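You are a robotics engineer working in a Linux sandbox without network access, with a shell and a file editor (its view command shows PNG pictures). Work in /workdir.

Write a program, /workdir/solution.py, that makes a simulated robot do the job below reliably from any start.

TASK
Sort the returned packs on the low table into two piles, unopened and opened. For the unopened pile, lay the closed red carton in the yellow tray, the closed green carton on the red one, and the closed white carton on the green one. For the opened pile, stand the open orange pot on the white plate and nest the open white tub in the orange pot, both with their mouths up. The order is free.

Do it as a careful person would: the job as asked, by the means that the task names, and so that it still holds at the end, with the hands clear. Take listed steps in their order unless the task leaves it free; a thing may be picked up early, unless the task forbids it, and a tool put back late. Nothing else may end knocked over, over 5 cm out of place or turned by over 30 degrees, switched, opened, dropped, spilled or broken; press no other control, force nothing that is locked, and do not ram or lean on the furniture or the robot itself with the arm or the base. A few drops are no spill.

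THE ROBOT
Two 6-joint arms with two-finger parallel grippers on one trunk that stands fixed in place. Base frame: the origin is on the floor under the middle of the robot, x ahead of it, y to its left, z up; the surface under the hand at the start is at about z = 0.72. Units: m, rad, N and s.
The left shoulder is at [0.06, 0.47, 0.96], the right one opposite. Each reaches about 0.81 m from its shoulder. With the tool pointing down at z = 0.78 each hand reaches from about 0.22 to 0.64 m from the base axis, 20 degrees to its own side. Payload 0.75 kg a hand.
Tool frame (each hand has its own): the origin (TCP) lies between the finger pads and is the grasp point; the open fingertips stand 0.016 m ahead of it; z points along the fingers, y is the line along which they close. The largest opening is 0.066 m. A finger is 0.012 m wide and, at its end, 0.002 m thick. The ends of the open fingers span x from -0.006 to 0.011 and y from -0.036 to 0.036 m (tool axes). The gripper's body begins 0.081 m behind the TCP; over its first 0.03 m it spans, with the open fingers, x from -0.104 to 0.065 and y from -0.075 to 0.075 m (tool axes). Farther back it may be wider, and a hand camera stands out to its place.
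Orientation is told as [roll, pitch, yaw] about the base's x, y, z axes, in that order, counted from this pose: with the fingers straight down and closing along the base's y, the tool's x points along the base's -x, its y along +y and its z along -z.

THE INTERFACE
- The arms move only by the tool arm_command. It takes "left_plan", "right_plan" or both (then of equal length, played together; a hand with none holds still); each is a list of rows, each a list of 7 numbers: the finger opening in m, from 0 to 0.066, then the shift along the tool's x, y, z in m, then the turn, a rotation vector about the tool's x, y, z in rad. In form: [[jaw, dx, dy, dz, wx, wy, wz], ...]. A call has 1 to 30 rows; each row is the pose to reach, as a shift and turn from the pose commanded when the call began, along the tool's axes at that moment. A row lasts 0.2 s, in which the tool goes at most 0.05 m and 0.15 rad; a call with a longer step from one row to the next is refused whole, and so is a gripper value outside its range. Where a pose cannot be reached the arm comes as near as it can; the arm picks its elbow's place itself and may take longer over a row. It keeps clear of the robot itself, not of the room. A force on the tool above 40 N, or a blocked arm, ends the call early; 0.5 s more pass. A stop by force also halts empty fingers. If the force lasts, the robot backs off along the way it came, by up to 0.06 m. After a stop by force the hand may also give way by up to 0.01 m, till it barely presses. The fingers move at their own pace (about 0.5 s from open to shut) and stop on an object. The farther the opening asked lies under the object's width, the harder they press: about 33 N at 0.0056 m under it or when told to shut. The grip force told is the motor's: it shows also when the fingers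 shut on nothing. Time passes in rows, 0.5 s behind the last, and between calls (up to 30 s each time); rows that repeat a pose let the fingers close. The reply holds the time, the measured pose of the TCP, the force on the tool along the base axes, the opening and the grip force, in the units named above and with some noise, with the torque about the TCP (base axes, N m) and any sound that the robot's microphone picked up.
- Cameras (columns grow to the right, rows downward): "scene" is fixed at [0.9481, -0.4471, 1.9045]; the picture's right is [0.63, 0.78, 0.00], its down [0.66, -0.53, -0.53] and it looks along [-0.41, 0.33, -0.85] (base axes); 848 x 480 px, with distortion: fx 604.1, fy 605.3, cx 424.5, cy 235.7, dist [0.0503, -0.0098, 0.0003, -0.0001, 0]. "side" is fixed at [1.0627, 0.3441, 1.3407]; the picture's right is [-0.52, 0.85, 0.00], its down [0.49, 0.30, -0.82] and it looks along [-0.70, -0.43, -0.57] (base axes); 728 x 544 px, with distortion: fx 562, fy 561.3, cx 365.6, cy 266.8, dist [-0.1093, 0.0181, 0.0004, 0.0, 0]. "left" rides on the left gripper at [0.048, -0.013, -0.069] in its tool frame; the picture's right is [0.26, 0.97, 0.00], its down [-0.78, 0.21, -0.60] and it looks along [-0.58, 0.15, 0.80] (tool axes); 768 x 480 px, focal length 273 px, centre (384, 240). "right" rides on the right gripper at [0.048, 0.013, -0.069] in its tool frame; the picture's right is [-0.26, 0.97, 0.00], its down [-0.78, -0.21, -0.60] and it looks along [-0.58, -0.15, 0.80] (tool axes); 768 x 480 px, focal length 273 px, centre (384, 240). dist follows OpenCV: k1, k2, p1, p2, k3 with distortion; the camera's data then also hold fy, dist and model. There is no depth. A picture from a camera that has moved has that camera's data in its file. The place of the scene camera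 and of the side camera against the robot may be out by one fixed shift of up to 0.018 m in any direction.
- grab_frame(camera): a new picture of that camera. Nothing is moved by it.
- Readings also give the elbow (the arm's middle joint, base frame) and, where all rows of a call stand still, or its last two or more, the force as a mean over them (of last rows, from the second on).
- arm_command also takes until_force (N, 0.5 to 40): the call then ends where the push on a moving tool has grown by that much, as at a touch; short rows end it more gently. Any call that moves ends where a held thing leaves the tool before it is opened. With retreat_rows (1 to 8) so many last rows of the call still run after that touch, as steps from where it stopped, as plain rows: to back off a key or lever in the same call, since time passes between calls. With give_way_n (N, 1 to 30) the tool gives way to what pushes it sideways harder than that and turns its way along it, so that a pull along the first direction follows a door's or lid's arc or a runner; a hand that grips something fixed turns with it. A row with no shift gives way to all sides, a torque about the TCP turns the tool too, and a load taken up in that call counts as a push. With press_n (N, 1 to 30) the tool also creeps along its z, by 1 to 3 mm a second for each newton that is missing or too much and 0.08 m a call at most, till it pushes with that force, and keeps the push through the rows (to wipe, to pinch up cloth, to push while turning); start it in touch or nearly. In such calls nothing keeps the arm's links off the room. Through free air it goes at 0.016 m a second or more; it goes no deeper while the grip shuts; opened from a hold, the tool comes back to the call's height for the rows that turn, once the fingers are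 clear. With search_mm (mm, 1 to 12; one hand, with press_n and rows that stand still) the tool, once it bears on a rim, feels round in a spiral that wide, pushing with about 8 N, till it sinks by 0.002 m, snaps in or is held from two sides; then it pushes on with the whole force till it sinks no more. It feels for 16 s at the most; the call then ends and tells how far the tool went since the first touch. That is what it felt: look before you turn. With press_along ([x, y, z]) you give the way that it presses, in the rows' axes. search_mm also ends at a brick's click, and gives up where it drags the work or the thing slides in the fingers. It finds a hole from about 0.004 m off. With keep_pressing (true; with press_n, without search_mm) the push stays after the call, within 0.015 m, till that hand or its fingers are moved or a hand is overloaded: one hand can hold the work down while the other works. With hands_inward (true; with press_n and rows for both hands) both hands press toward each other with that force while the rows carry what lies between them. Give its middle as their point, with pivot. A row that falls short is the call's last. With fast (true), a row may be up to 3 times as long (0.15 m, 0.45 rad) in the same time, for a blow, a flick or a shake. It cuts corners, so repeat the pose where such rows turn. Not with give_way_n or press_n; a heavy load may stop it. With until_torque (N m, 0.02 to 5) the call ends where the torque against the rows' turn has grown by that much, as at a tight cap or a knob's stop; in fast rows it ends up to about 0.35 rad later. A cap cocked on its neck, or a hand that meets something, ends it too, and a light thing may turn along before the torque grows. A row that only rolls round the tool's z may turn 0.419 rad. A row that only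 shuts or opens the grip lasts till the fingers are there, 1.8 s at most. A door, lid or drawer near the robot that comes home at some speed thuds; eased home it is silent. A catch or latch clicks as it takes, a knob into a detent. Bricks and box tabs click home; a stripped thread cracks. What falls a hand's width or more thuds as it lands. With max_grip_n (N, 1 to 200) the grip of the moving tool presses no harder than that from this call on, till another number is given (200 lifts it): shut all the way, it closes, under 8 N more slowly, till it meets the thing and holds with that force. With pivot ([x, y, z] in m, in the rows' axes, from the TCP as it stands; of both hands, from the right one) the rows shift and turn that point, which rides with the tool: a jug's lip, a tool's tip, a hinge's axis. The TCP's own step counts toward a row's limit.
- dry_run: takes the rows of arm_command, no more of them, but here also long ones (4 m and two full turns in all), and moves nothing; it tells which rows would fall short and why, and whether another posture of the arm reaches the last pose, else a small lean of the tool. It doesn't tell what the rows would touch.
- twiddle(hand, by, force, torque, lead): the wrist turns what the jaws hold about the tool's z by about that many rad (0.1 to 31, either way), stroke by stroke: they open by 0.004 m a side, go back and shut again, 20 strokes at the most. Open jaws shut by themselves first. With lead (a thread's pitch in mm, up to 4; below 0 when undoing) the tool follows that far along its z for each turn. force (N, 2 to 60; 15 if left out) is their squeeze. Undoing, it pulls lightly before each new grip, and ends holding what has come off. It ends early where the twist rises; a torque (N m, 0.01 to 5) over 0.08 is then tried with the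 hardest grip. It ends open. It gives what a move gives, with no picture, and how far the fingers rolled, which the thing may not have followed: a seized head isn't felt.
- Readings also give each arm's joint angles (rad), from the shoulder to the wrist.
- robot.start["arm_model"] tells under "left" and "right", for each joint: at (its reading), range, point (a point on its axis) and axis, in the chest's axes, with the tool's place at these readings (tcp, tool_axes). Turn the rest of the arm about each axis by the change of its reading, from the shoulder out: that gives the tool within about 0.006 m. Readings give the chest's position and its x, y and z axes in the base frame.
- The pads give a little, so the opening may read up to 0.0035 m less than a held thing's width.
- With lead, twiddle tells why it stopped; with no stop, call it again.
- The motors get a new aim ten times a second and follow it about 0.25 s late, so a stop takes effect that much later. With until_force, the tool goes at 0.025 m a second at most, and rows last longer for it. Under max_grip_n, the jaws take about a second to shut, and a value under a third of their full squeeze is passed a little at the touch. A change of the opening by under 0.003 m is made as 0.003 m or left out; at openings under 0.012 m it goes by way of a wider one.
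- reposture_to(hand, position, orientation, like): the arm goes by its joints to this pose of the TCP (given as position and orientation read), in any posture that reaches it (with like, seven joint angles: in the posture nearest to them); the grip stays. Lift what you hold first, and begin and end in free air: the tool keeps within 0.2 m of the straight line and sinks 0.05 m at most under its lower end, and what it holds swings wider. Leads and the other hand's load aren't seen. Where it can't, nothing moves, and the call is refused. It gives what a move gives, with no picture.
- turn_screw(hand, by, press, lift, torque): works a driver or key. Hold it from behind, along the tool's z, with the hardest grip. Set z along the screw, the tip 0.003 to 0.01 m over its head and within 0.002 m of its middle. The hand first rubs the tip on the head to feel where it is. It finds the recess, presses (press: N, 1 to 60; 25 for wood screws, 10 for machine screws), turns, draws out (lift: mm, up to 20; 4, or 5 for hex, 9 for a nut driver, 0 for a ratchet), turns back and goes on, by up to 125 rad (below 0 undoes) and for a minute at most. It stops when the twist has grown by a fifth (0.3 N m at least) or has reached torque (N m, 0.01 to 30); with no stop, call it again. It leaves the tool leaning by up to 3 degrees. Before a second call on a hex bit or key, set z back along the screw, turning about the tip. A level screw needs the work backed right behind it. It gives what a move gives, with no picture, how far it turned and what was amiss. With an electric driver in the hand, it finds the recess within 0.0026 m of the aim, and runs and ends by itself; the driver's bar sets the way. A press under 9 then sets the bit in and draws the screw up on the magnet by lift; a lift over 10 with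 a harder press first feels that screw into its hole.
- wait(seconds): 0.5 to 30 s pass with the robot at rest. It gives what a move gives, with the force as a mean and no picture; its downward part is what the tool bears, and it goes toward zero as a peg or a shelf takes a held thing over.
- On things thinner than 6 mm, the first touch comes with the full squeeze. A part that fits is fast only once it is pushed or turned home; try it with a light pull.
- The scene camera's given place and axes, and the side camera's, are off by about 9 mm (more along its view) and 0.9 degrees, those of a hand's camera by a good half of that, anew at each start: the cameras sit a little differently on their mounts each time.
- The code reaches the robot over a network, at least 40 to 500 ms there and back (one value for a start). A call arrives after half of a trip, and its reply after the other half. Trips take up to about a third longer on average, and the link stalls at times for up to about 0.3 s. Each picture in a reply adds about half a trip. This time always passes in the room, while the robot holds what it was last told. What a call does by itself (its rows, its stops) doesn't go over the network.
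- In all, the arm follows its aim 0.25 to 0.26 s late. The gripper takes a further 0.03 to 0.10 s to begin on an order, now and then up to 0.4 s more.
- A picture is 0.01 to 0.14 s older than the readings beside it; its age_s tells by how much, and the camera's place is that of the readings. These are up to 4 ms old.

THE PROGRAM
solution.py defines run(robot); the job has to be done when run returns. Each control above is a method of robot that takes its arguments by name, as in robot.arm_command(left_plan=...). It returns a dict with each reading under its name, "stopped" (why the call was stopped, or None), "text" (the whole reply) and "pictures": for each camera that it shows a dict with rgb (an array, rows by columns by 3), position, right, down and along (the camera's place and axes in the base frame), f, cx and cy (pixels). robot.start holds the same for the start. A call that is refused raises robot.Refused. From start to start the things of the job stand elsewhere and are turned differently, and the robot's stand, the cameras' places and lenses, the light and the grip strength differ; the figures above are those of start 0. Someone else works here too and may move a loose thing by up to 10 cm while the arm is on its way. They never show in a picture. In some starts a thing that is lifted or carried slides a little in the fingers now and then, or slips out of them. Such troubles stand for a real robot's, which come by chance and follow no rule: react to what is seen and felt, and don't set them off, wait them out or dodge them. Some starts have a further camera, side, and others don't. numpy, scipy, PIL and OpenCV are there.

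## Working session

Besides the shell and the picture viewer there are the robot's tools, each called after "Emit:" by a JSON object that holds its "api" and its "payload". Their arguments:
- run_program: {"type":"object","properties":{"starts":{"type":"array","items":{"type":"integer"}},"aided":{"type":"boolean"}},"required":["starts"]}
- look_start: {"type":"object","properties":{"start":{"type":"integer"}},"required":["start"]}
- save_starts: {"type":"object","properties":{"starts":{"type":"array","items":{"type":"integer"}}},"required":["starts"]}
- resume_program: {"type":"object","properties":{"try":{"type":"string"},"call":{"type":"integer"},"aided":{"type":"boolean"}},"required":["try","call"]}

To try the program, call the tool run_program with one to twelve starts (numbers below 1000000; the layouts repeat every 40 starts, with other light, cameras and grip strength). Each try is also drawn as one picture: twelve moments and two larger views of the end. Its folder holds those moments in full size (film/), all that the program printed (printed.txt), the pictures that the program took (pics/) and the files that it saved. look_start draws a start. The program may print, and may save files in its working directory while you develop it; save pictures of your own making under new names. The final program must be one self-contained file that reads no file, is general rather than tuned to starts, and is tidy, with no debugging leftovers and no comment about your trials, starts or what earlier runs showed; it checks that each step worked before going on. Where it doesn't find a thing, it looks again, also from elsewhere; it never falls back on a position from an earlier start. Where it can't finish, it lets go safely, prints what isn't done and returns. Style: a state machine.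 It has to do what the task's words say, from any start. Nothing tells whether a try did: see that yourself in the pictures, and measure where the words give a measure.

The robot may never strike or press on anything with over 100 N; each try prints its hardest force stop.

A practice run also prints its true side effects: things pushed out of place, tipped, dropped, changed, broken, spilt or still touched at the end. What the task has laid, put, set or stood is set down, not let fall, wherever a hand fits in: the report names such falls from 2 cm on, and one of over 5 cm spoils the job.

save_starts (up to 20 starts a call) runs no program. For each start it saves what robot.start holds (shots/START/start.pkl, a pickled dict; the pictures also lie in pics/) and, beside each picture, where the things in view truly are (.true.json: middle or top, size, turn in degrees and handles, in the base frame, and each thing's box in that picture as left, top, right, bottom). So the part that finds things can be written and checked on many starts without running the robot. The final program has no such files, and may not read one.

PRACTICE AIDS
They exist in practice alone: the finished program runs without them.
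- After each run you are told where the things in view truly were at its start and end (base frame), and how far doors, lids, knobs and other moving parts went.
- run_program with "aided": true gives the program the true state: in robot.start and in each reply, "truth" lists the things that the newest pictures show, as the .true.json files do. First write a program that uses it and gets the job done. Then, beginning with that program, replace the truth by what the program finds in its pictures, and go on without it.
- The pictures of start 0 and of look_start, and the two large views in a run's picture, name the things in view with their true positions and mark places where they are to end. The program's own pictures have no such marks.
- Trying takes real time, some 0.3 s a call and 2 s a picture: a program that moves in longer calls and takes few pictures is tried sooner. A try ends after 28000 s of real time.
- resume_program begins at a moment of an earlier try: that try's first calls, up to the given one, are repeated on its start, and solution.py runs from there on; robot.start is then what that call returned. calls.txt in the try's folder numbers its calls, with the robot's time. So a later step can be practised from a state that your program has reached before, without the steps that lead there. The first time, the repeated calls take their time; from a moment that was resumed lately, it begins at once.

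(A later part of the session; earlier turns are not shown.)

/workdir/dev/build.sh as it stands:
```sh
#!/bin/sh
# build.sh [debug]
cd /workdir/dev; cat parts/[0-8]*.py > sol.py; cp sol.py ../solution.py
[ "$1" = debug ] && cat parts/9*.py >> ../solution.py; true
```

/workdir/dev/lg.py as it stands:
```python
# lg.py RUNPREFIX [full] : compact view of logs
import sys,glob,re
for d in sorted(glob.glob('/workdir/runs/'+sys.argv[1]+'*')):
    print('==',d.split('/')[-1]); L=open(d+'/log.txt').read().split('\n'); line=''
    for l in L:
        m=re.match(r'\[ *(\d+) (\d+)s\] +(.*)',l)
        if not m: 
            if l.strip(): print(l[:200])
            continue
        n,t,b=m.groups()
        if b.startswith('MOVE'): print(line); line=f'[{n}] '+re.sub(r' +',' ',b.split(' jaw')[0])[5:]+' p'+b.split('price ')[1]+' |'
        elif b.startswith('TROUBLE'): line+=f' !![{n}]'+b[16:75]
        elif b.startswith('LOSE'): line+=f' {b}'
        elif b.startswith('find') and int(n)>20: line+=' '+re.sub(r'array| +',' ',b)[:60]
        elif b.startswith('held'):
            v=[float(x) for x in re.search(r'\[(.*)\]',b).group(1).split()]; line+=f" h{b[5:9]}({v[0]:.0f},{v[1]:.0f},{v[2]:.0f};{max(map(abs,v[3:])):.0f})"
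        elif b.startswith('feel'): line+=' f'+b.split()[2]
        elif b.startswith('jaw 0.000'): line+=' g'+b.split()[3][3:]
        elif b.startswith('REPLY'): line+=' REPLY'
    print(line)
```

Emit:
{"api": "run_program", "payload": {"starts": [1012,1013,1014,1015,1016,1017,1018,1019,1020,1021,1022,1023], "aided": true}}

```text
start 1012: the program ran to its end; ended at 417 s after 302 calls; force stops 0; side effects: none; picture: runs/018_start1012/film.png
truly, at the start (base frame, m): staples box middle [0.32, 0.236, 0.735], turned -15.0 degrees; tees tray top [0.664, 0.186, 0.723], turned 10.0 degrees; panel pins box middle [0.395, 0.074, 0.74], turned 109.0 degrees; bandage box middle [0.472, 0.061, 0.75], turned 80.0 degrees; screw pot middle [0.405, -0.055, 0.75], turned -75.0 degrees; side plate top [0.608, -0.147, 0.726], turned 87.0 degrees; screw tub middle [0.421, -0.204, 0.755], turned 161.0 degrees; screw pot top [0.405, -0.055, 0.724], turned -75.0 degrees; screw gun middle [0.349, 0.4, 0.877], turned 95.0 degrees; screw gun direction switch middle [0.357, 0.38, 0.894], slid to 0.0 (shut 0.0, open 0.012); screw gun trigger middle [0.349, 0.4, 0.883], slid to -0.0 (shut 0.0, open 0.006); battery pack middle [0.35, 0.39, 0.749], turned 95.0 degrees; tees tray middle [0.664, 0.186, 0.742], turned 10.0 degrees; screw gun chuck middle [0.337, 0.537, 0.93], turned to 0.0 degrees (shut 0.0, open 360.0); side plate middle [0.608, -0.147, 0.73], turned 87.0 degrees
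truly, at the end (base frame, m): staples box middle [0.665, 0.202, 0.739], turned -174.0 degrees; tees tray top [0.664, 0.186, 0.723], turned 11.0 degrees; panel pins box middle [0.664, 0.203, 0.774], turned 157.0 degrees; bandage box middle [0.665, 0.202, 0.824], turned 158.0 degrees; screw pot middle [0.607, -0.152, 0.756], turned -138.0 degrees; side plate top [0.608, -0.147, 0.726], turned 87.0 degrees; screw tub middle [0.607, -0.151, 0.765], turned 104.0 degrees; screw pot top [0.607, -0.152, 0.73], turned -138.0 degrees; screw gun direction switch middle [0.357, 0.38, 0.894], slid to 0.0 (shut 0.0, open 0.012); screw gun middle [0.349, 0.4, 0.877], turned 95.0 degrees; screw gun trigger middle [0.349, 0.4, 0.883], slid to -0.0 (shut 0.0, open 0.006); screw gun chuck middle [0.337, 0.537, 0.93], turned to 0.0 degrees (shut 0.0, open 360.0); battery pack middle [0.35, 0.39, 0.749], turned 95.0 degrees
truly, parts that move: screw gun direction switch slides from 0 (shut) to 12 (open) mm: 0 at the start, 0 to 0 on the way, 0 at the end; screw gun trigger slides from 0 (shut) to 6 (open) mm: -0 at the start, -0 to -0 on the way, -0 at the end; screw gun chuck turns from 0 (shut) to 360 (open) degrees: 0 at the start, 0 to 0 on the way, 0 at the end
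Both piles stand.

start 1013: the program ran to its end; ended at 423 s after 347 calls; force stops 0; side effects: none; picture: runs/018_start1013/film.png
truly, at the start (base frame, m): staples box middle [0.289, 0.185, 0.735], turned 129.0 degrees; tees tray top [0.576, 0.049, 0.723], turned -81.0 degrees; panel pins box middle [0.305, -0.006, 0.74], turned -125.0 degrees; bandage box middle [0.421, 0.052, 0.75], turned -93.0 degrees; screw pot middle [0.347, -0.119, 0.75], turned -96.0 degrees; side plate top [0.565, -0.198, 0.726], turned -97.0 degrees; screw tub middle [0.307, -0.236, 0.755], turned 95.0 degrees; screw pot top [0.347, -0.119, 0.724], turned -96.0 degrees; screw gun middle [0.299, 0.35, 0.877], turned 95.0 degrees; screw gun direction switch middle [0.307, 0.331, 0.894], slid to 0.0 (shut 0.0, open 0.012); screw gun trigger middle [0.299, 0.35, 0.883], slid to -0.0 (shut 0.0, open 0.006); side plate middle [0.565, -0.198, 0.73], turned -97.0 degrees; battery pack middle [0.3, 0.34, 0.749], turned 95.0 degrees; screw gun chuck middle [0.287, 0.487, 0.93], turned to 0.0 degrees (shut 0.0, open 360.0); tees tray middle [0.576, 0.049, 0.742], turned -81.0 degrees
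truly, at the end (base frame, m): staples box middle [0.555, 0.037, 0.739], turned -34.0 degrees; tees tray top [0.577, 0.049, 0.723], turned -81.0 degrees; panel pins box middle [0.552, 0.04, 0.774], turned -35.0 degrees; bandage box middle [0.551, 0.04, 0.824], turned -33.0 degrees; screw pot middle [0.569, -0.197, 0.756], turned -163.0 degrees; side plate top [0.565, -0.198, 0.726], turned -97.0 degrees; screw tub middle [0.569, -0.196, 0.765], turned 29.0 degrees; screw pot top [0.569, -0.197, 0.73], turned -163.0 degrees; screw gun chuck middle [0.287, 0.487, 0.93], turned to 0.0 degrees (shut 0.0, open 360.0); screw gun direction switch middle [0.307, 0.331, 0.894], slid to 0.0 (shut 0.0, open 0.012); screw gun middle [0.299, 0.35, 0.877], turned 95.0 degrees; screw gun trigger middle [0.299, 0.35, 0.883], slid to -0.0 (shut 0.0, open 0.006); battery pack middle [0.3, 0.34, 0.749], turned 95.0 degrees
truly, parts that move: screw gun direction switch slides from 0 (shut) to 12 (open) mm: 0 at the start, 0 to 0 on the way, 0 at the end; screw gun trigger slides from 0 (shut) to 6 (open) mm: -0 at the start, -0 to -0 on the way, -0 at the end; screw gun chuck turns from 0 (shut) to 360 (open) degrees: 0 at the start, 0 to 0 on the way, 0 at the end
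Both piles stand.

start 1014: the program ran to its end; ended at 403 s after 332 calls; force stops 0; side effects: none; picture: runs/018_start1014/film.png
truly, at the start (base frame, m): staples box middle [0.342, 0.167, 0.735], turned -131.0 degrees; tees tray top [0.622, 0.147, 0.723], turned 47.0 degrees; panel pins box middle [0.366, 0.072, 0.74], turned -14.0 degrees; bandage box middle [0.441, 0.237, 0.75], turned 108.0 degrees; screw pot middle [0.34, -0.061, 0.75], turned -49.0 degrees; side plate top [0.635, -0.119, 0.726], turned -87.0 degrees; screw tub middle [0.456, -0.195, 0.755], turned -8.0 degrees; screw pot top [0.34, -0.061, 0.724], turned -49.0 degrees; screw gun middle [0.299, 0.4, 0.877], turned 95.0 degrees; screw gun direction switch middle [0.307, 0.381, 0.894], slid to 0.0 (shut 0.0, open 0.012); screw gun trigger middle [0.299, 0.4, 0.883], slid to -0.0 (shut 0.0, open 0.006); battery pack middle [0.3, 0.39, 0.749], turned 95.0 degrees; side plate middle [0.635, -0.119, 0.73], turned -87.0 degrees; tees tray middle [0.622, 0.147, 0.742], turned 47.0 degrees
truly, at the end (base frame, m): staples box middle [0.596, 0.171, 0.739], turned 135.0 degrees; tees tray top [0.622, 0.147, 0.723], turned 47.0 degrees; panel pins box middle [0.595, 0.172, 0.774], turned -46.0 degrees; bandage box middle [0.596, 0.173, 0.824], turned -60.0 degrees; screw pot middle [0.637, -0.121, 0.756], turned -4.0 degrees; side plate top [0.635, -0.119, 0.726], turned -87.0 degrees; screw tub middle [0.635, -0.121, 0.765], turned -73.0 degrees; screw pot top [0.637, -0.121, 0.73], turned -4.0 degrees; screw gun direction switch middle [0.307, 0.381, 0.894], slid to 0.0 (shut 0.0, open 0.012); screw gun middle [0.299, 0.4, 0.877], turned 95.0 degrees; screw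 gun trigger middle [0.299, 0.4, 0.883], slid to -0.0 (shut 0.0, open 0.006); battery pack middle [0.3, 0.39, 0.749], turned 95.0 degrees
truly, parts that move: screw gun direction switch slides from 0 (shut) to 12 (open) mm: 0 at the start, 0 to 0 on the way, 0 at the end; screw gun trigger slides from 0 (shut) to 6 (open) mm: -0 at the start, -0 to -0 on the way, -0 at the end
APPROACH: the green carton isn't where it was
Both piles stand.

start 1015: the program ran to its end; ended at 484 s after 364 calls; force stops 0; side effects: none; picture: runs/018_start1015/film.png
truly, at the start (base frame, m): staples box middle [0.378, 0.071, 0.735], turned 89.0 degrees; tees tray top [0.625, 0.033, 0.723], turned -82.0 degrees; panel pins box middle [0.388, -0.033, 0.74], turned -171.0 degrees; bandage box middle [0.556, 0.172, 0.75], turned -113.0 degrees; screw pot middle [0.352, -0.145, 0.75], turned 59.0 degrees; side plate top [0.663, -0.182, 0.726], turned -103.0 degrees; screw tub middle [0.322, -0.289, 0.755], turned -65.0 degrees; screw pot top [0.352, -0.145, 0.724], turned 59.0 degrees; screw gun middle [0.349, 0.3, 0.877], turned 95.0 degrees; screw gun direction switch middle [0.357, 0.28, 0.894], slid to 0.0 (shut 0.0, open 0.012); screw gun trigger middle [0.349, 0.3, 0.883], slid to -0.0 (shut 0.0, open 0.006); battery pack middle [0.35, 0.29, 0.749], turned 95.0 degrees; screw gun chuck middle [0.337, 0.437, 0.93], turned to 0.0 degrees (shut 0.0, open 360.0); tees tray middle [0.625, 0.033, 0.742], turned -82.0 degrees
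truly, at the end (base frame, m): staples box middle [0.594, 0.039, 0.739], turned 171.0 degrees; tees tray top [0.625, 0.033, 0.723], turned -82.0 degrees; panel pins box middle [0.595, 0.041, 0.774], turned 142.0 degrees; bandage box middle [0.596, 0.041, 0.824], turned -37.0 degrees; screw pot middle [0.656, -0.176, 0.756], turned -25.0 degrees; side plate top [0.663, -0.182, 0.726], turned -103.0 degrees; screw tub middle [0.657, -0.177, 0.765], turned 143.0 degrees; screw pot top [0.656, -0.176, 0.73], turned -25.0 degrees; screw gun chuck middle [0.337, 0.437, 0.93], turned to 0.0 degrees (shut 0.0, open 360.0); screw gun direction switch middle [0.357, 0.28, 0.894], slid to 0.0 (shut 0.0, open 0.012); screw gun trigger middle [0.349, 0.3, 0.883], slid to -0.0 (shut 0.0, open 0.006); screw gun middle [0.349, 0.3, 0.877], turned 95.0 degrees; battery pack middle [0.35, 0.29, 0.749], turned 95.0 degrees
truly, parts that move: screw gun direction switch slides from 0 (shut) to 12 (open) mm: 0 at the start, 0 to 0 on the way, 0 at the end; screw gun trigger slides from 0 (shut) to 6 (open) mm: -0 at the start, -0 to -0 on the way, -0 at the end; screw gun chuck turns from 0 (shut) to 360 (open) degrees: 0 at the start, 0 to 0 on the way, 0 at the end
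Both piles stand.

start 1016: the program ran to its end; ended at 372 s after 308 calls; force stops 0; side effects: none; picture: runs/018_start1016/film.png
truly, at the start (base frame, m): staples box middle [0.363, 0.127, 0.735], turned -168.0 degrees; tees tray top [0.664, 0.129, 0.723], turned 84.0 degrees; panel pins box middle [0.332, -0.054, 0.74], turned -174.0 degrees; bandage box middle [0.492, 0.134, 0.75], turned -136.0 degrees; screw pot middle [0.437, -0.018, 0.75], turned -86.0 degrees; side plate top [0.633, -0.13, 0.726], turned 162.0 degrees; screw tub middle [0.309, -0.251, 0.755], turned 169.0 degrees; screw pot top [0.437, -0.018, 0.724], turned -86.0 degrees; screw gun middle [0.349, 0.35, 0.877], turned 95.0 degrees; screw gun direction switch middle [0.357, 0.33, 0.894], slid to 0.0 (shut 0.0, open 0.012); screw gun trigger middle [0.349, 0.35, 0.883], slid to -0.0 (shut 0.0, open 0.006); battery pack middle [0.35, 0.34, 0.749], turned 95.0 degrees; screw gun chuck middle [0.337, 0.487, 0.93], turned to 0.0 degrees (shut 0.0, open 360.0); tees tray middle [0.664, 0.129, 0.742], turned 84.0 degrees
truly, at the end (base frame, m): staples box middle [0.634, 0.135, 0.739], turned 155.0 degrees; tees tray top [0.664, 0.129, 0.723], turned 84.0 degrees; panel pins box middle [0.634, 0.133, 0.774], turned 155.0 degrees; bandage box middle [0.634, 0.132, 0.824], turned 156.0 degrees; screw pot middle [0.634, -0.14, 0.756], turned -153.0 degrees; side plate top [0.633, -0.13, 0.726], turned 162.0 degrees; screw tub middle [0.634, -0.138, 0.765], turned 77.0 degrees; screw pot top [0.634, -0.14, 0.73], turned -153.0 degrees; screw gun chuck middle [0.337, 0.487, 0.93], turned to 0.0 degrees (shut 0.0, open 360.0); screw gun direction switch middle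 [0.357, 0.33, 0.894], slid to 0.0 (shut 0.0, open 0.012); screw gun middle [0.349, 0.35, 0.877], turned 95.0 degrees; screw gun trigger middle [0.349, 0.35, 0.883], slid to -0.0 (shut 0.0, open 0.006); battery pack middle [0.35, 0.34, 0.749], turned 95.0 degrees
truly, parts that move: screw gun direction switch slides from 0 (shut) to 12 (open) mm: 0 at the start, 0 to 0 on the way, 0 at the end; screw gun trigger slides from 0 (shut) to 6 (open) mm: -0 at the start, -0 to -0 on the way, -0 at the end; screw gun chuck turns from 0 (shut) to 360 (open) degrees: 0 at the start, 0 to 0 on the way, 0 at the end
Both piles stand.

start 1017: the program ran to its end; ended at 407 s after 336 calls; force stops 0; side effects: none; picture: runs/018_start1017/film.png
truly, at the start (base frame, m): staples box middle [0.627, -0.163, 0.735], turned 122.0 degrees; tees tray top [0.345, -0.069, 0.723], turned -166.0 degrees; panel pins box middle [0.566, 0.14, 0.74], turned 148.0 degrees; bandage box middle [0.533, -0.009, 0.75], turned -15.0 degrees; screw pot middle [0.531, 0.262, 0.75], turned -177.0 degrees; side plate top [0.308, 0.224, 0.726], turned -178.0 degrees; screw tub middle [0.658, 0.299, 0.755], turned -119.0 degrees; screw pot top [0.531, 0.262, 0.724], turned -177.0 degrees; side plate middle [0.308, 0.224, 0.73], turned -178.0 degrees; screw gun chuck middle [0.663, -0.437, 0.93], turned to 0.0 degrees (shut 0.0, open 360.0)
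truly, at the end (base frame, m): staples box middle [0.347, -0.068, 0.739], turned -90.0 degrees; tees tray top [0.345, -0.069, 0.723], turned -166.0 degrees; panel pins box middle [0.348, -0.067, 0.774], turned 90.0 degrees; bandage box middle [0.354, -0.064, 0.824], turned -90.0 degrees; screw pot middle [0.303, 0.225, 0.756], turned 162.0 degrees; side plate top [0.308, 0.224, 0.726], turned -178.0 degrees; screw tub middle [0.305, 0.225, 0.765], turned -39.0 degrees; screw pot top [0.303, 0.225, 0.73], turned 162.0 degrees; screw gun chuck middle [0.663, -0.437, 0.93], turned to 0.0 degrees (shut 0.0, open 360.0); screw gun direction switch middle [0.643, -0.281, 0.894], slid to 0.0 (shut 0.0, open 0.012); screw gun middle [0.651, -0.3, 0.877], turned -85.0 degrees; screw gun trigger middle [0.651, -0.3, 0.883], slid to -0.0 (shut 0.0, open 0.006); side plate middle [0.308, 0.224, 0.73], turned -178.0 degrees
truly, parts that move: screw gun chuck turns from 0 (shut) to 360 (open) degrees: 0 at the start, 0 to 0 on the way, 0 at the end; screw gun direction switch slides from 0 (shut) to 12 (open) mm: 0 at the start, 0 to 0 on the way, 0 at the end; screw gun trigger slides from 0 (shut) to 6 (open) mm: -0 at the start, -0 to -0 on the way, -0 at the end
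APPROACH: the green carton isn't where it was
Both piles stand.

start 1018: the program ran to its end; ended at 436 s after 335 calls; force stops 0; side effects: none; picture: runs/018_start1018/film.png
truly, at the start (base frame, m): staples box middle [0.4, 0.222, 0.735], turned 79.0 degrees; tees tray top [0.589, 0.185, 0.723], turned 163.0 degrees; panel pins box middle [0.433, 0.013, 0.74], turned -7.0 degrees; bandage box middle [0.447, 0.109, 0.75], turned 92.0 degrees; screw pot middle [0.407, -0.092, 0.75], turned -83.0 degrees; side plate top [0.586, -0.194, 0.726], turned -90.0 degrees; screw tub middle [0.319, -0.264, 0.755], turned 96.0 degrees; screw pot top [0.407, -0.092, 0.724], turned -83.0 degrees; screw gun middle [0.299, 0.35, 0.877], turned 95.0 degrees; screw gun direction switch middle [0.307, 0.331, 0.894], slid to 0.0 (shut 0.0, open 0.012); screw gun trigger middle [0.299, 0.35, 0.883], slid to -0.0 (shut 0.0, open 0.006); battery pack middle [0.3, 0.34, 0.749], turned 95.0 degrees; screw gun chuck middle [0.287, 0.487, 0.93], turned to 0.0 degrees (shut 0.0, open 360.0); tees tray middle [0.589, 0.185, 0.742], turned 163.0 degrees; side plate middle [0.586, -0.194, 0.73], turned -90.0 degrees
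truly, at the end (base frame, m): staples box middle [0.586, 0.194, 0.739], turned 153.0 degrees; tees tray top [0.589, 0.185, 0.723], turned 163.0 degrees; panel pins box middle [0.586, 0.196, 0.774], turned -27.0 degrees; bandage box middle [0.586, 0.196, 0.824], turned 155.0 degrees; screw pot middle [0.583, -0.192, 0.756], turned -143.0 degrees; side plate top [0.586, -0.194, 0.726], turned -90.0 degrees; screw tub middle [0.585, -0.192, 0.765], turned -26.0 degrees; screw pot top [0.583, -0.192, 0.73], turned -143.0 degrees; screw gun chuck middle [0.287, 0.487, 0.93], turned to 0.0 degrees (shut 0.0, open 360.0); screw gun direction switch middle [0.307, 0.331, 0.894], slid to 0.0 (shut 0.0, open 0.012); screw gun middle [0.299, 0.35, 0.877], turned 95.0 degrees; screw gun trigger middle [0.299, 0.35, 0.883], slid to -0.0 (shut 0.0, open 0.006); battery pack middle [0.3, 0.34, 0.749], turned 95.0 degrees
truly, parts that move: screw gun direction switch slides from 0 (shut) to 12 (open) mm: 0 at the start, 0 to 0 on the way, 0 at the end; screw gun trigger slides from 0 (shut) to 6 (open) mm: -0 at the start, -0 to -0 on the way, -0 at the end; screw gun chuck turns from 0 (shut) to 360 (open) degrees: 0 at the start, 0 to 0 on the way, 0 at the end
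CARRY: the left arm stopped: stopped in row 5 (left hand): the held thing left the tool; the commanded pose is now the measured one
Both piles stand.

start 1019: the program ran to its end; ended at 493 s after 332 calls; force stops 0; side effects: none; picture: runs/018_start1019/film.png
truly, at the start (base frame, m): staples box middle [0.335, 0.206, 0.735], turned -7.0 degrees; tees tray top [0.695, 0.14, 0.723], turned -155.0 degrees; panel pins box middle [0.375, 0.096, 0.74], turned 87.0 degrees; bandage box middle [0.495, 0.241, 0.75], turned 81.0 degrees; screw pot middle [0.326, -0.045, 0.75], turned -117.0 degrees; side plate top [0.656, -0.147, 0.726], turned -121.0 degrees; screw tub middle [0.446, -0.207, 0.755], turned -80.0 degrees; screw pot top [0.326, -0.045, 0.724], turned -117.0 degrees; screw gun middle [0.349, 0.4, 0.877], turned 95.0 degrees; screw gun direction switch middle [0.357, 0.38, 0.894], slid to 0.0 (shut 0.0, open 0.012); screw gun trigger middle [0.349, 0.4, 0.883], slid to -0.0 (shut 0.0, open 0.006); battery pack middle [0.35, 0.39, 0.749], turned 95.0 degrees; screw gun chuck middle [0.337, 0.537, 0.93], turned to 0.0 degrees (shut 0.0, open 360.0); tees tray middle [0.695, 0.14, 0.742], turned -155.0 degrees; side plate middle [0.656, -0.147, 0.73], turned -121.0 degrees
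truly, at the end (base frame, m): staples box middle [0.678, 0.169, 0.739], turned 169.0 degrees; tees tray top [0.695, 0.14, 0.723], turned -155.0 degrees; panel pins box middle [0.676, 0.167, 0.774], turned -12.0 degrees; bandage box middle [0.675, 0.169, 0.824], turned 155.0 degrees; screw pot middle [0.649, -0.146, 0.756], turned -90.0 degrees; screw tub middle [0.648, -0.145, 0.765], turned -159.0 degrees; screw pot top [0.649, -0.146, 0.73], turned -90.0 degrees; screw gun direction switch middle [0.357, 0.38, 0.894], slid to 0.0 (shut 0.0, open 0.012); screw gun middle [0.349, 0.4, 0.877], turned 95.0 degrees; screw gun trigger middle [0.349, 0.4, 0.883], slid to -0.0 (shut 0.0, open 0.006); screw gun chuck middle [0.337, 0.537, 0.93], turned to 0.0 degrees (shut 0.0, open 360.0); battery pack middle [0.35, 0.39, 0.749], turned 95.0 degrees
truly, parts that move: screw gun direction switch slides from 0 (shut) to 12 (open) mm: 0 at the start, 0 to 0 on the way, 0 at the end; screw gun trigger slides from 0 (shut) to 6 (open) mm: -0 at the start, -0 to -0 on the way, -0 at the end; screw gun chuck turns from 0 (shut) to 360 (open) degrees: 0 at the start, 0 to 0 on the way, 0 at the end
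APPROACH: the orange pot isn't where it was
Both piles stand.

start 1020: the program ran to its end; ended at 367 s after 310 calls; force stops 0; side effects: none; picture: runs/018_start1020/film.png
truly, at the start (base frame, m): staples box middle [0.612, -0.148, 0.735], turned 19.0 degrees; tees tray top [0.323, -0.154, 0.723], turned 157.0 degrees; panel pins box middle [0.488, -0.077, 0.74], turned -23.0 degrees; bandage box middle [0.466, -0.179, 0.75], turned -94.0 degrees; screw pot middle [0.485, 0.111, 0.75], turned 86.0 degrees; side plate top [0.266, 0.185, 0.726], turned -90.0 degrees; screw tub middle [0.613, 0.24, 0.755], turned -25.0 degrees; screw pot top [0.485, 0.111, 0.724], turned 86.0 degrees; side plate middle [0.266, 0.185, 0.73], turned -90.0 degrees; screw gun chuck middle [0.613, -0.487, 0.93], turned to 0.0 degrees (shut 0.0, open 360.0); tees tray middle [0.323, -0.154, 0.742], turned 157.0 degrees
truly, at the end (base frame, m): staples box middle [0.327, -0.163, 0.739], turned -23.0 degrees; tees tray top [0.323, -0.154, 0.723], turned 157.0 degrees; panel pins box middle [0.323, -0.162, 0.774], turned -25.0 degrees; bandage box middle [0.323, -0.162, 0.824], turned 154.0 degrees; screw pot middle [0.267, 0.18, 0.756], turned 22.0 degrees; side plate top [0.266, 0.185, 0.726], turned -90.0 degrees; screw tub middle [0.266, 0.181, 0.765], turned 24.0 degrees; screw pot top [0.267, 0.18, 0.73], turned 22.0 degrees; screw gun direction switch middle [0.593, -0.331, 0.894], slid to 0.0 (shut 0.0, open 0.012); screw gun middle [0.601, -0.35, 0.877], turned -85.0 degrees; screw gun chuck middle [0.613, -0.487, 0.93], turned to 0.0 degrees (shut 0.0, open 360.0); screw gun trigger middle [0.601, -0.35, 0.883], slid to -0.0 (shut 0.0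, open 0.006)
truly, parts that move: screw gun chuck turns from 0 (shut) to 360 (open) degrees: 0 at the start, 0 to 0 on the way, 0 at the end; screw gun direction switch slides from 0 (shut) to 12 (open) mm: 0 at the start, 0 to 0 on the way, 0 at the end; screw gun trigger slides from 0 (shut) to 6 (open) mm: -0 at the start, -0 to -0 on the way, -0 at the end
Both piles stand.

start 1021: the program ran to its end; ended at 539 s after 361 calls; force stops 1, the hardest at 40 N; side effects: none; picture: runs/018_start1021/film.png
truly, at the start (base frame, m): staples box middle [0.247, 0.024, 0.735], turned -87.0 degrees; tees tray top [0.608, 0.099, 0.723], turned 164.0 degrees; panel pins box middle [0.415, -0.071, 0.74], turned 97.0 degrees; bandage box middle [0.405, 0.049, 0.75], turned 89.0 degrees; screw pot middle [0.31, -0.133, 0.75], turned 87.0 degrees; side plate top [0.599, -0.211, 0.726], turned 80.0 degrees; screw tub middle [0.309, -0.291, 0.755], turned -14.0 degrees; screw pot top [0.31, -0.133, 0.724], turned 87.0 degrees; screw gun middle [0.299, 0.3, 0.877], turned 95.0 degrees; screw gun direction switch middle [0.307, 0.281, 0.894], slid to 0.0 (shut 0.0, open 0.012); screw gun trigger middle [0.299, 0.3, 0.883], slid to -0.0 (shut 0.0, open 0.006); side plate middle [0.599, -0.211, 0.73], turned 80.0 degrees; battery pack middle [0.3, 0.29, 0.749], turned 95.0 degrees; screw gun chuck middle [0.287, 0.437, 0.93], turned to 0.0 degrees (shut 0.0, open 360.0)
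truly, at the end (base frame, m): staples box middle [0.606, 0.105, 0.739], turned -26.0 degrees; tees tray top [0.608, 0.099, 0.723], turned 164.0 degrees; panel pins box middle [0.606, 0.105, 0.774], turned 123.0 degrees; bandage box middle [0.608, 0.104, 0.824], turned 140.0 degrees; screw pot middle [0.596, -0.213, 0.756], turned 123.0 degrees; side plate top [0.599, -0.211, 0.726], turned 80.0 degrees; screw tub middle [0.597, -0.212, 0.765], turned 64.0 degrees; screw pot top [0.596, -0.213, 0.73], turned 123.0 degrees; screw gun chuck middle [0.287, 0.437, 0.93], turned to 0.0 degrees (shut 0.0, open 360.0); screw gun direction switch middle [0.307, 0.281, 0.894], slid to 0.0 (shut 0.0, open 0.012); screw gun trigger middle [0.299, 0.3, 0.883], slid to -0.0 (shut 0.0, open 0.006); screw gun middle [0.299, 0.3, 0.877], turned 95.0 degrees; battery pack middle [0.3, 0.29, 0.749], turned 95.0 degrees
truly, parts that move: screw gun direction switch slides from 0 (shut) to 12 (open) mm: 0 at the start, 0 to 0 on the way, 0 at the end; screw gun trigger slides from 0 (shut) to 6 (open) mm: -0 at the start, -0 to -0 on the way, -0 at the end; screw gun chuck turns from 0 (shut) to 360 (open) degrees: 0 at the start, 0 to 0 on the way, 0 at the end
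Both piles stand.

start 1022: the program ran to its end; ended at 586 s after 366 calls; force stops 0; side effects: none; picture: runs/018_start1022/film.png
truly, at the start (base frame, m): staples box middle [0.442, 0.166, 0.735], turned 115.0 degrees; tees tray top [0.632, 0.071, 0.723], turned 92.0 degrees; panel pins box middle [0.299, 0.005, 0.74], turned 56.0 degrees; bandage box middle [0.529, 0.203, 0.75], turned 68.0 degrees; screw pot middle [0.463, -0.027, 0.75], turned -177.0 degrees; side plate top [0.646, -0.181, 0.726], turned -8.0 degrees; screw tub middle [0.318, -0.129, 0.755], turned -166.0 degrees; screw pot top [0.463, -0.027, 0.724], turned -177.0 degrees; screw gun middle [0.349, 0.35, 0.877], turned 95.0 degrees; screw gun direction switch middle [0.357, 0.331, 0.894], slid to 0.0 (shut 0.0, open 0.012); screw gun trigger middle [0.349, 0.35, 0.883], slid to -0.0 (shut 0.0, open 0.006); battery pack middle [0.35, 0.34, 0.749], turned 95.0 degrees; tees tray middle [0.632, 0.071, 0.742], turned 92.0 degrees
truly, at the end (base frame, m): staples box middle [0.607, 0.069, 0.739], turned -18.0 degrees; tees tray top [0.632, 0.071, 0.723], turned 92.0 degrees; panel pins box middle [0.607, 0.068, 0.774], turned 147.0 degrees; bandage box middle [0.607, 0.068, 0.824], turned 146.0 degrees; screw pot middle [0.645, -0.178, 0.756], turned 175.0 degrees; side plate top [0.646, -0.181, 0.726], turned -9.0 degrees; screw tub middle [0.646, -0.177, 0.765], turned -134.0 degrees; screw pot top [0.645, -0.178, 0.73], turned 175.0 degrees; screw gun direction switch middle [0.357, 0.331, 0.894], slid to 0.0 (shut 0.0, open 0.012); screw gun middle [0.349, 0.35, 0.877], turned 95.0 degrees; screw gun trigger middle [0.349, 0.35, 0.883], slid to -0.0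 (shut 0.0, open 0.006); battery pack middle [0.35, 0.34, 0.749], turned 95.0 degrees
truly, parts that move: screw gun direction switch slides from 0 (shut) to 12 (open) mm: 0 at the start, 0 to 0 on the way, 0 at the end; screw gun trigger slides from 0 (shut) to 6 (open) mm: -0 at the start, -0 to -0 on the way, -0 at the end; screw gun chuck turns from 0 (shut) to 360 (open) degrees: 0 at the start, 0 to 0 on the way, 0 at the end
Both piles stand.

start 1023: the program ran to its end; ended at 425 s after 317 calls; force stops 0; side effects: none; picture: runs/018_start1023/film.png
truly, at the start (base frame, m): staples box middle [0.46, 0.156, 0.735], turned 48.0 degrees; tees tray top [0.659, 0.16, 0.723], turned 44.0 degrees; panel pins box middle [0.309, 0.088, 0.74], turned 84.0 degrees; bandage box middle [0.448, 0.019, 0.75], turned -108.0 degrees; screw pot middle [0.374, -0.129, 0.75], turned -51.0 degrees; side plate top [0.625, -0.171, 0.726], turned -101.0 degrees; screw tub middle [0.347, -0.291, 0.755], turned 1.0 degrees; screw pot top [0.374, -0.129, 0.724], turned -51.0 degrees; screw gun middle [0.349, 0.3, 0.877], turned 95.0 degrees; screw gun direction switch middle [0.357, 0.28, 0.894], slid to 0.0 (shut 0.0, open 0.012); screw gun trigger middle [0.349, 0.3, 0.883], slid to -0.0 (shut 0.0, open 0.006); battery pack middle [0.35, 0.29, 0.749], turned 95.0 degrees; screw gun chuck middle [0.337, 0.437, 0.93], turned to 0.0 degrees (shut 0.0, open 360.0)
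truly, at the end (base frame, m): staples box middle [0.636, 0.175, 0.739], turned 127.0 degrees; tees tray top [0.659, 0.16, 0.723], turned 44.0 degrees; panel pins box middle [0.637, 0.175, 0.774], turned -52.0 degrees; bandage box middle [0.637, 0.174, 0.824], turned -35.0 degrees; screw pot middle [0.62, -0.167, 0.756], turned -126.0 degrees; screw tub middle [0.62, -0.168, 0.765], turned -145.0 degrees; screw gun chuck middle [0.337, 0.437, 0.93], turned to 0.0 degrees (shut 0.0, open 360.0); screw gun direction switch middle [0.357, 0.28, 0.894], slid to 0.0 (shut 0.0, open 0.012); screw gun trigger middle [0.349, 0.3, 0.883], slid to -0.0 (shut 0.0, open 0.006); screw gun middle [0.349, 0.3, 0.877], turned 95.0 degrees; battery pack middle [0.35, 0.29, 0.749], turned 95.0 degrees
truly, parts that move: screw gun direction switch slides from 0 (shut) to 12 (open) mm: 0 at the start, 0 to 0 on the way, 0 at the end; screw gun trigger slides from 0 (shut) to 6 (open) mm: -0 at the start, -0 to -0 on the way, -0 at the end; screw gun chuck turns from 0 (shut) to 360 (open) degrees: 0 at the start, 0 to 0 on the way, 0 at the end
Both piles stand.
```

```bash
cd /workdir/dev; python lg.py 018_start1018 | cut -c1-330; python lg.py 018_start1021 | cut -c1-260; grep -B3 -A2 REPLY ../runs/018_start1021/log.txt | cut -c1-220
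```

```text
== 018_start1018

[22] pot->plate right lean 7 skew 0 at [ 23.5 -40.6 39. ] turns 0 votes 0.00 p0.0/0.1 | f-0.8 g029 h0.91(0,2,-1;0) h0.88(1,2,0;1) h0.85(1,1,-0;1) f1.8
[75] tub->pot right lean 10 skew 0 at [ 21.1 -36.6 62. ] turns 0 votes 0.00 p0.0/0.2 | f0.6 g035 h0.99(-0,1,2;2) h0.99(-0,1,3;2) h0.94(-1,1,1;0) f2.9
[137] red->tray left lean 25 skew 0 at [ 0. 0. 18.] turns 0 votes 1.00 p1.0/1.1 | f0.1 g441 h0.97(0,-0,-1;1) REPLY !![160]'the left arm stopped: stopped in row 5 (left hand): the he LOSE red find red z0.720 tumbled False 1s 0.84 [422.3 227.2 735. ] h0 find red z0.722 tumbled False 1s None find red z0.759 tumbled False 0s None fi
[169] red->tray left lean 15 skew 0 at [ 0. 0. 18.] turns 0 votes 1.00 p0.8/0.9 | f-0.0 g441 h0.94(-1,0,-0;1) h0.89(-1,0,-0;1) h0.89(-1,0,-1;2) f3.0
[230] green->red left lean 21 skew 7 at [-11.9 0. 25.2] turns 0 votes 1.00 p3.0/3.0 | f0.1 g502 h0.84(0,-1,-0;1) h0.89(0,-1,0;1) h0.89(0,-1,0;1) f1.1
[284] white->green left lean 15 skew 0 at [ 0. 0. 40.] turns 0 votes 1.00 p0.9/1.0 | f0.7 g371 h0.80(0,-0,7;3) h0.78(-0,-0,7;2) h0.71(0,-0,6;2) f4.0
== 018_start1021

[22] pot->plate right lean 7 skew 0 at [-33.2 33.2 39. ] turns 0 votes 0.00 p0.0/0.1 | f-0.2 g029 h0.88(-2,-3,-1;0) h0.82(-2,-3,-2;0) h0.85(-3,-3,-2;0) f4.9
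[80] tub->pot right lean 10 skew 0 at [-29.9 29.9 62. ] turns 0 votes 0.00 p0.0/0.3 | f0.3 g031 h0.88(-1,-2,1;1) h0.84(-1,-2,1;1) h0.93(-2,-2,-0;2) f3.5
[144] red->None right lean 12 skew 7 at [ 0. 0. 19.2] turns 0 votes 1.00 p2.0/4.2 | f0.1 g455 h0.91(2,0,-0;1) h0.88(2,0,-0;1) h0.92(2,0,-0;1) f2.5
[186] red->tray left lean 25 skew 0 at [ 0. 0. 18.] turns 0 votes 1.00 p0.3/1.1 | f0.2 g443 h0.91(-2,0,0;2) h0.86(-2,0,4;3) h0.94(-2,0,4;2) f4.2
[249] green->red left lean 20 skew 0 at [11.9 0. 24. ] turns 0 votes 1.00 p1.5/3.3 | f0.3 g490 h0.99(1,-0,0;0) REPLY h0.98(1,0,0;1) h0.99(1,-0,0;3) h0.99(1,-0,0;3) f2.1
[313] white->green left lean 25 skew 0 at [13.6 -0. 40. ] turns 0 votes 1.00 p1.3/1.8 | f-0.8 g382 h0.83(2,1,1;1) h0.69(2,1,0;1) h0.78(-1,1,1;2) f2.5
[273 389s]   #76 scene: tra 0.74/0.8[2,2,0] pla 0.97/0.8[4,4,0] whi 0.88/1.0[3,3,1] pot 0.86/0.8[4,3,2] tub 0.89/0.6[3,2,0] red 0.81/1.0[1,3,0] gre* 0.70/0.7[2,2,-1]
[274 422s]   via [415.9 -54.2 810.6] off [ 0.5  1.3 -0.7]
[275 424s]   via [506.9  11.  836.7] off [-0.6 -1.5  3. ]
[276 426s] REPLY ['left_position: [0.5267, 0.0386, 0.8335]', 'left_ft_force: [-27.6, 21.1, -2.0]', 'right_position: [0.3324, -0.3867, 1.1208]', 'right_ft_force: [0.2, -0.3, -0.1]']
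[279 429s]   via [541.1  53.6 836.2] off [ 1.4 -0.9  2.3]
[280 429s]   #77 left: tra 0.78/0.2[3,2,0] red 0.89/0.3[2,3,0] gre* 0.98/0.6[2,2,0]
```

```bash
cd /workdir/dev && ./build.sh && cp ../solution.py sol_019.py && cp -r parts parts_019 && awk 'length>108' ../solution.py | wc -l && grep -n -i "debug\|truth\|open(\|pickle" ../solution.py; md5sum ../solution.py
```

```text
0
4a2fcc5203e7d7bcffe5c47b292f7011  ../solution.py
```

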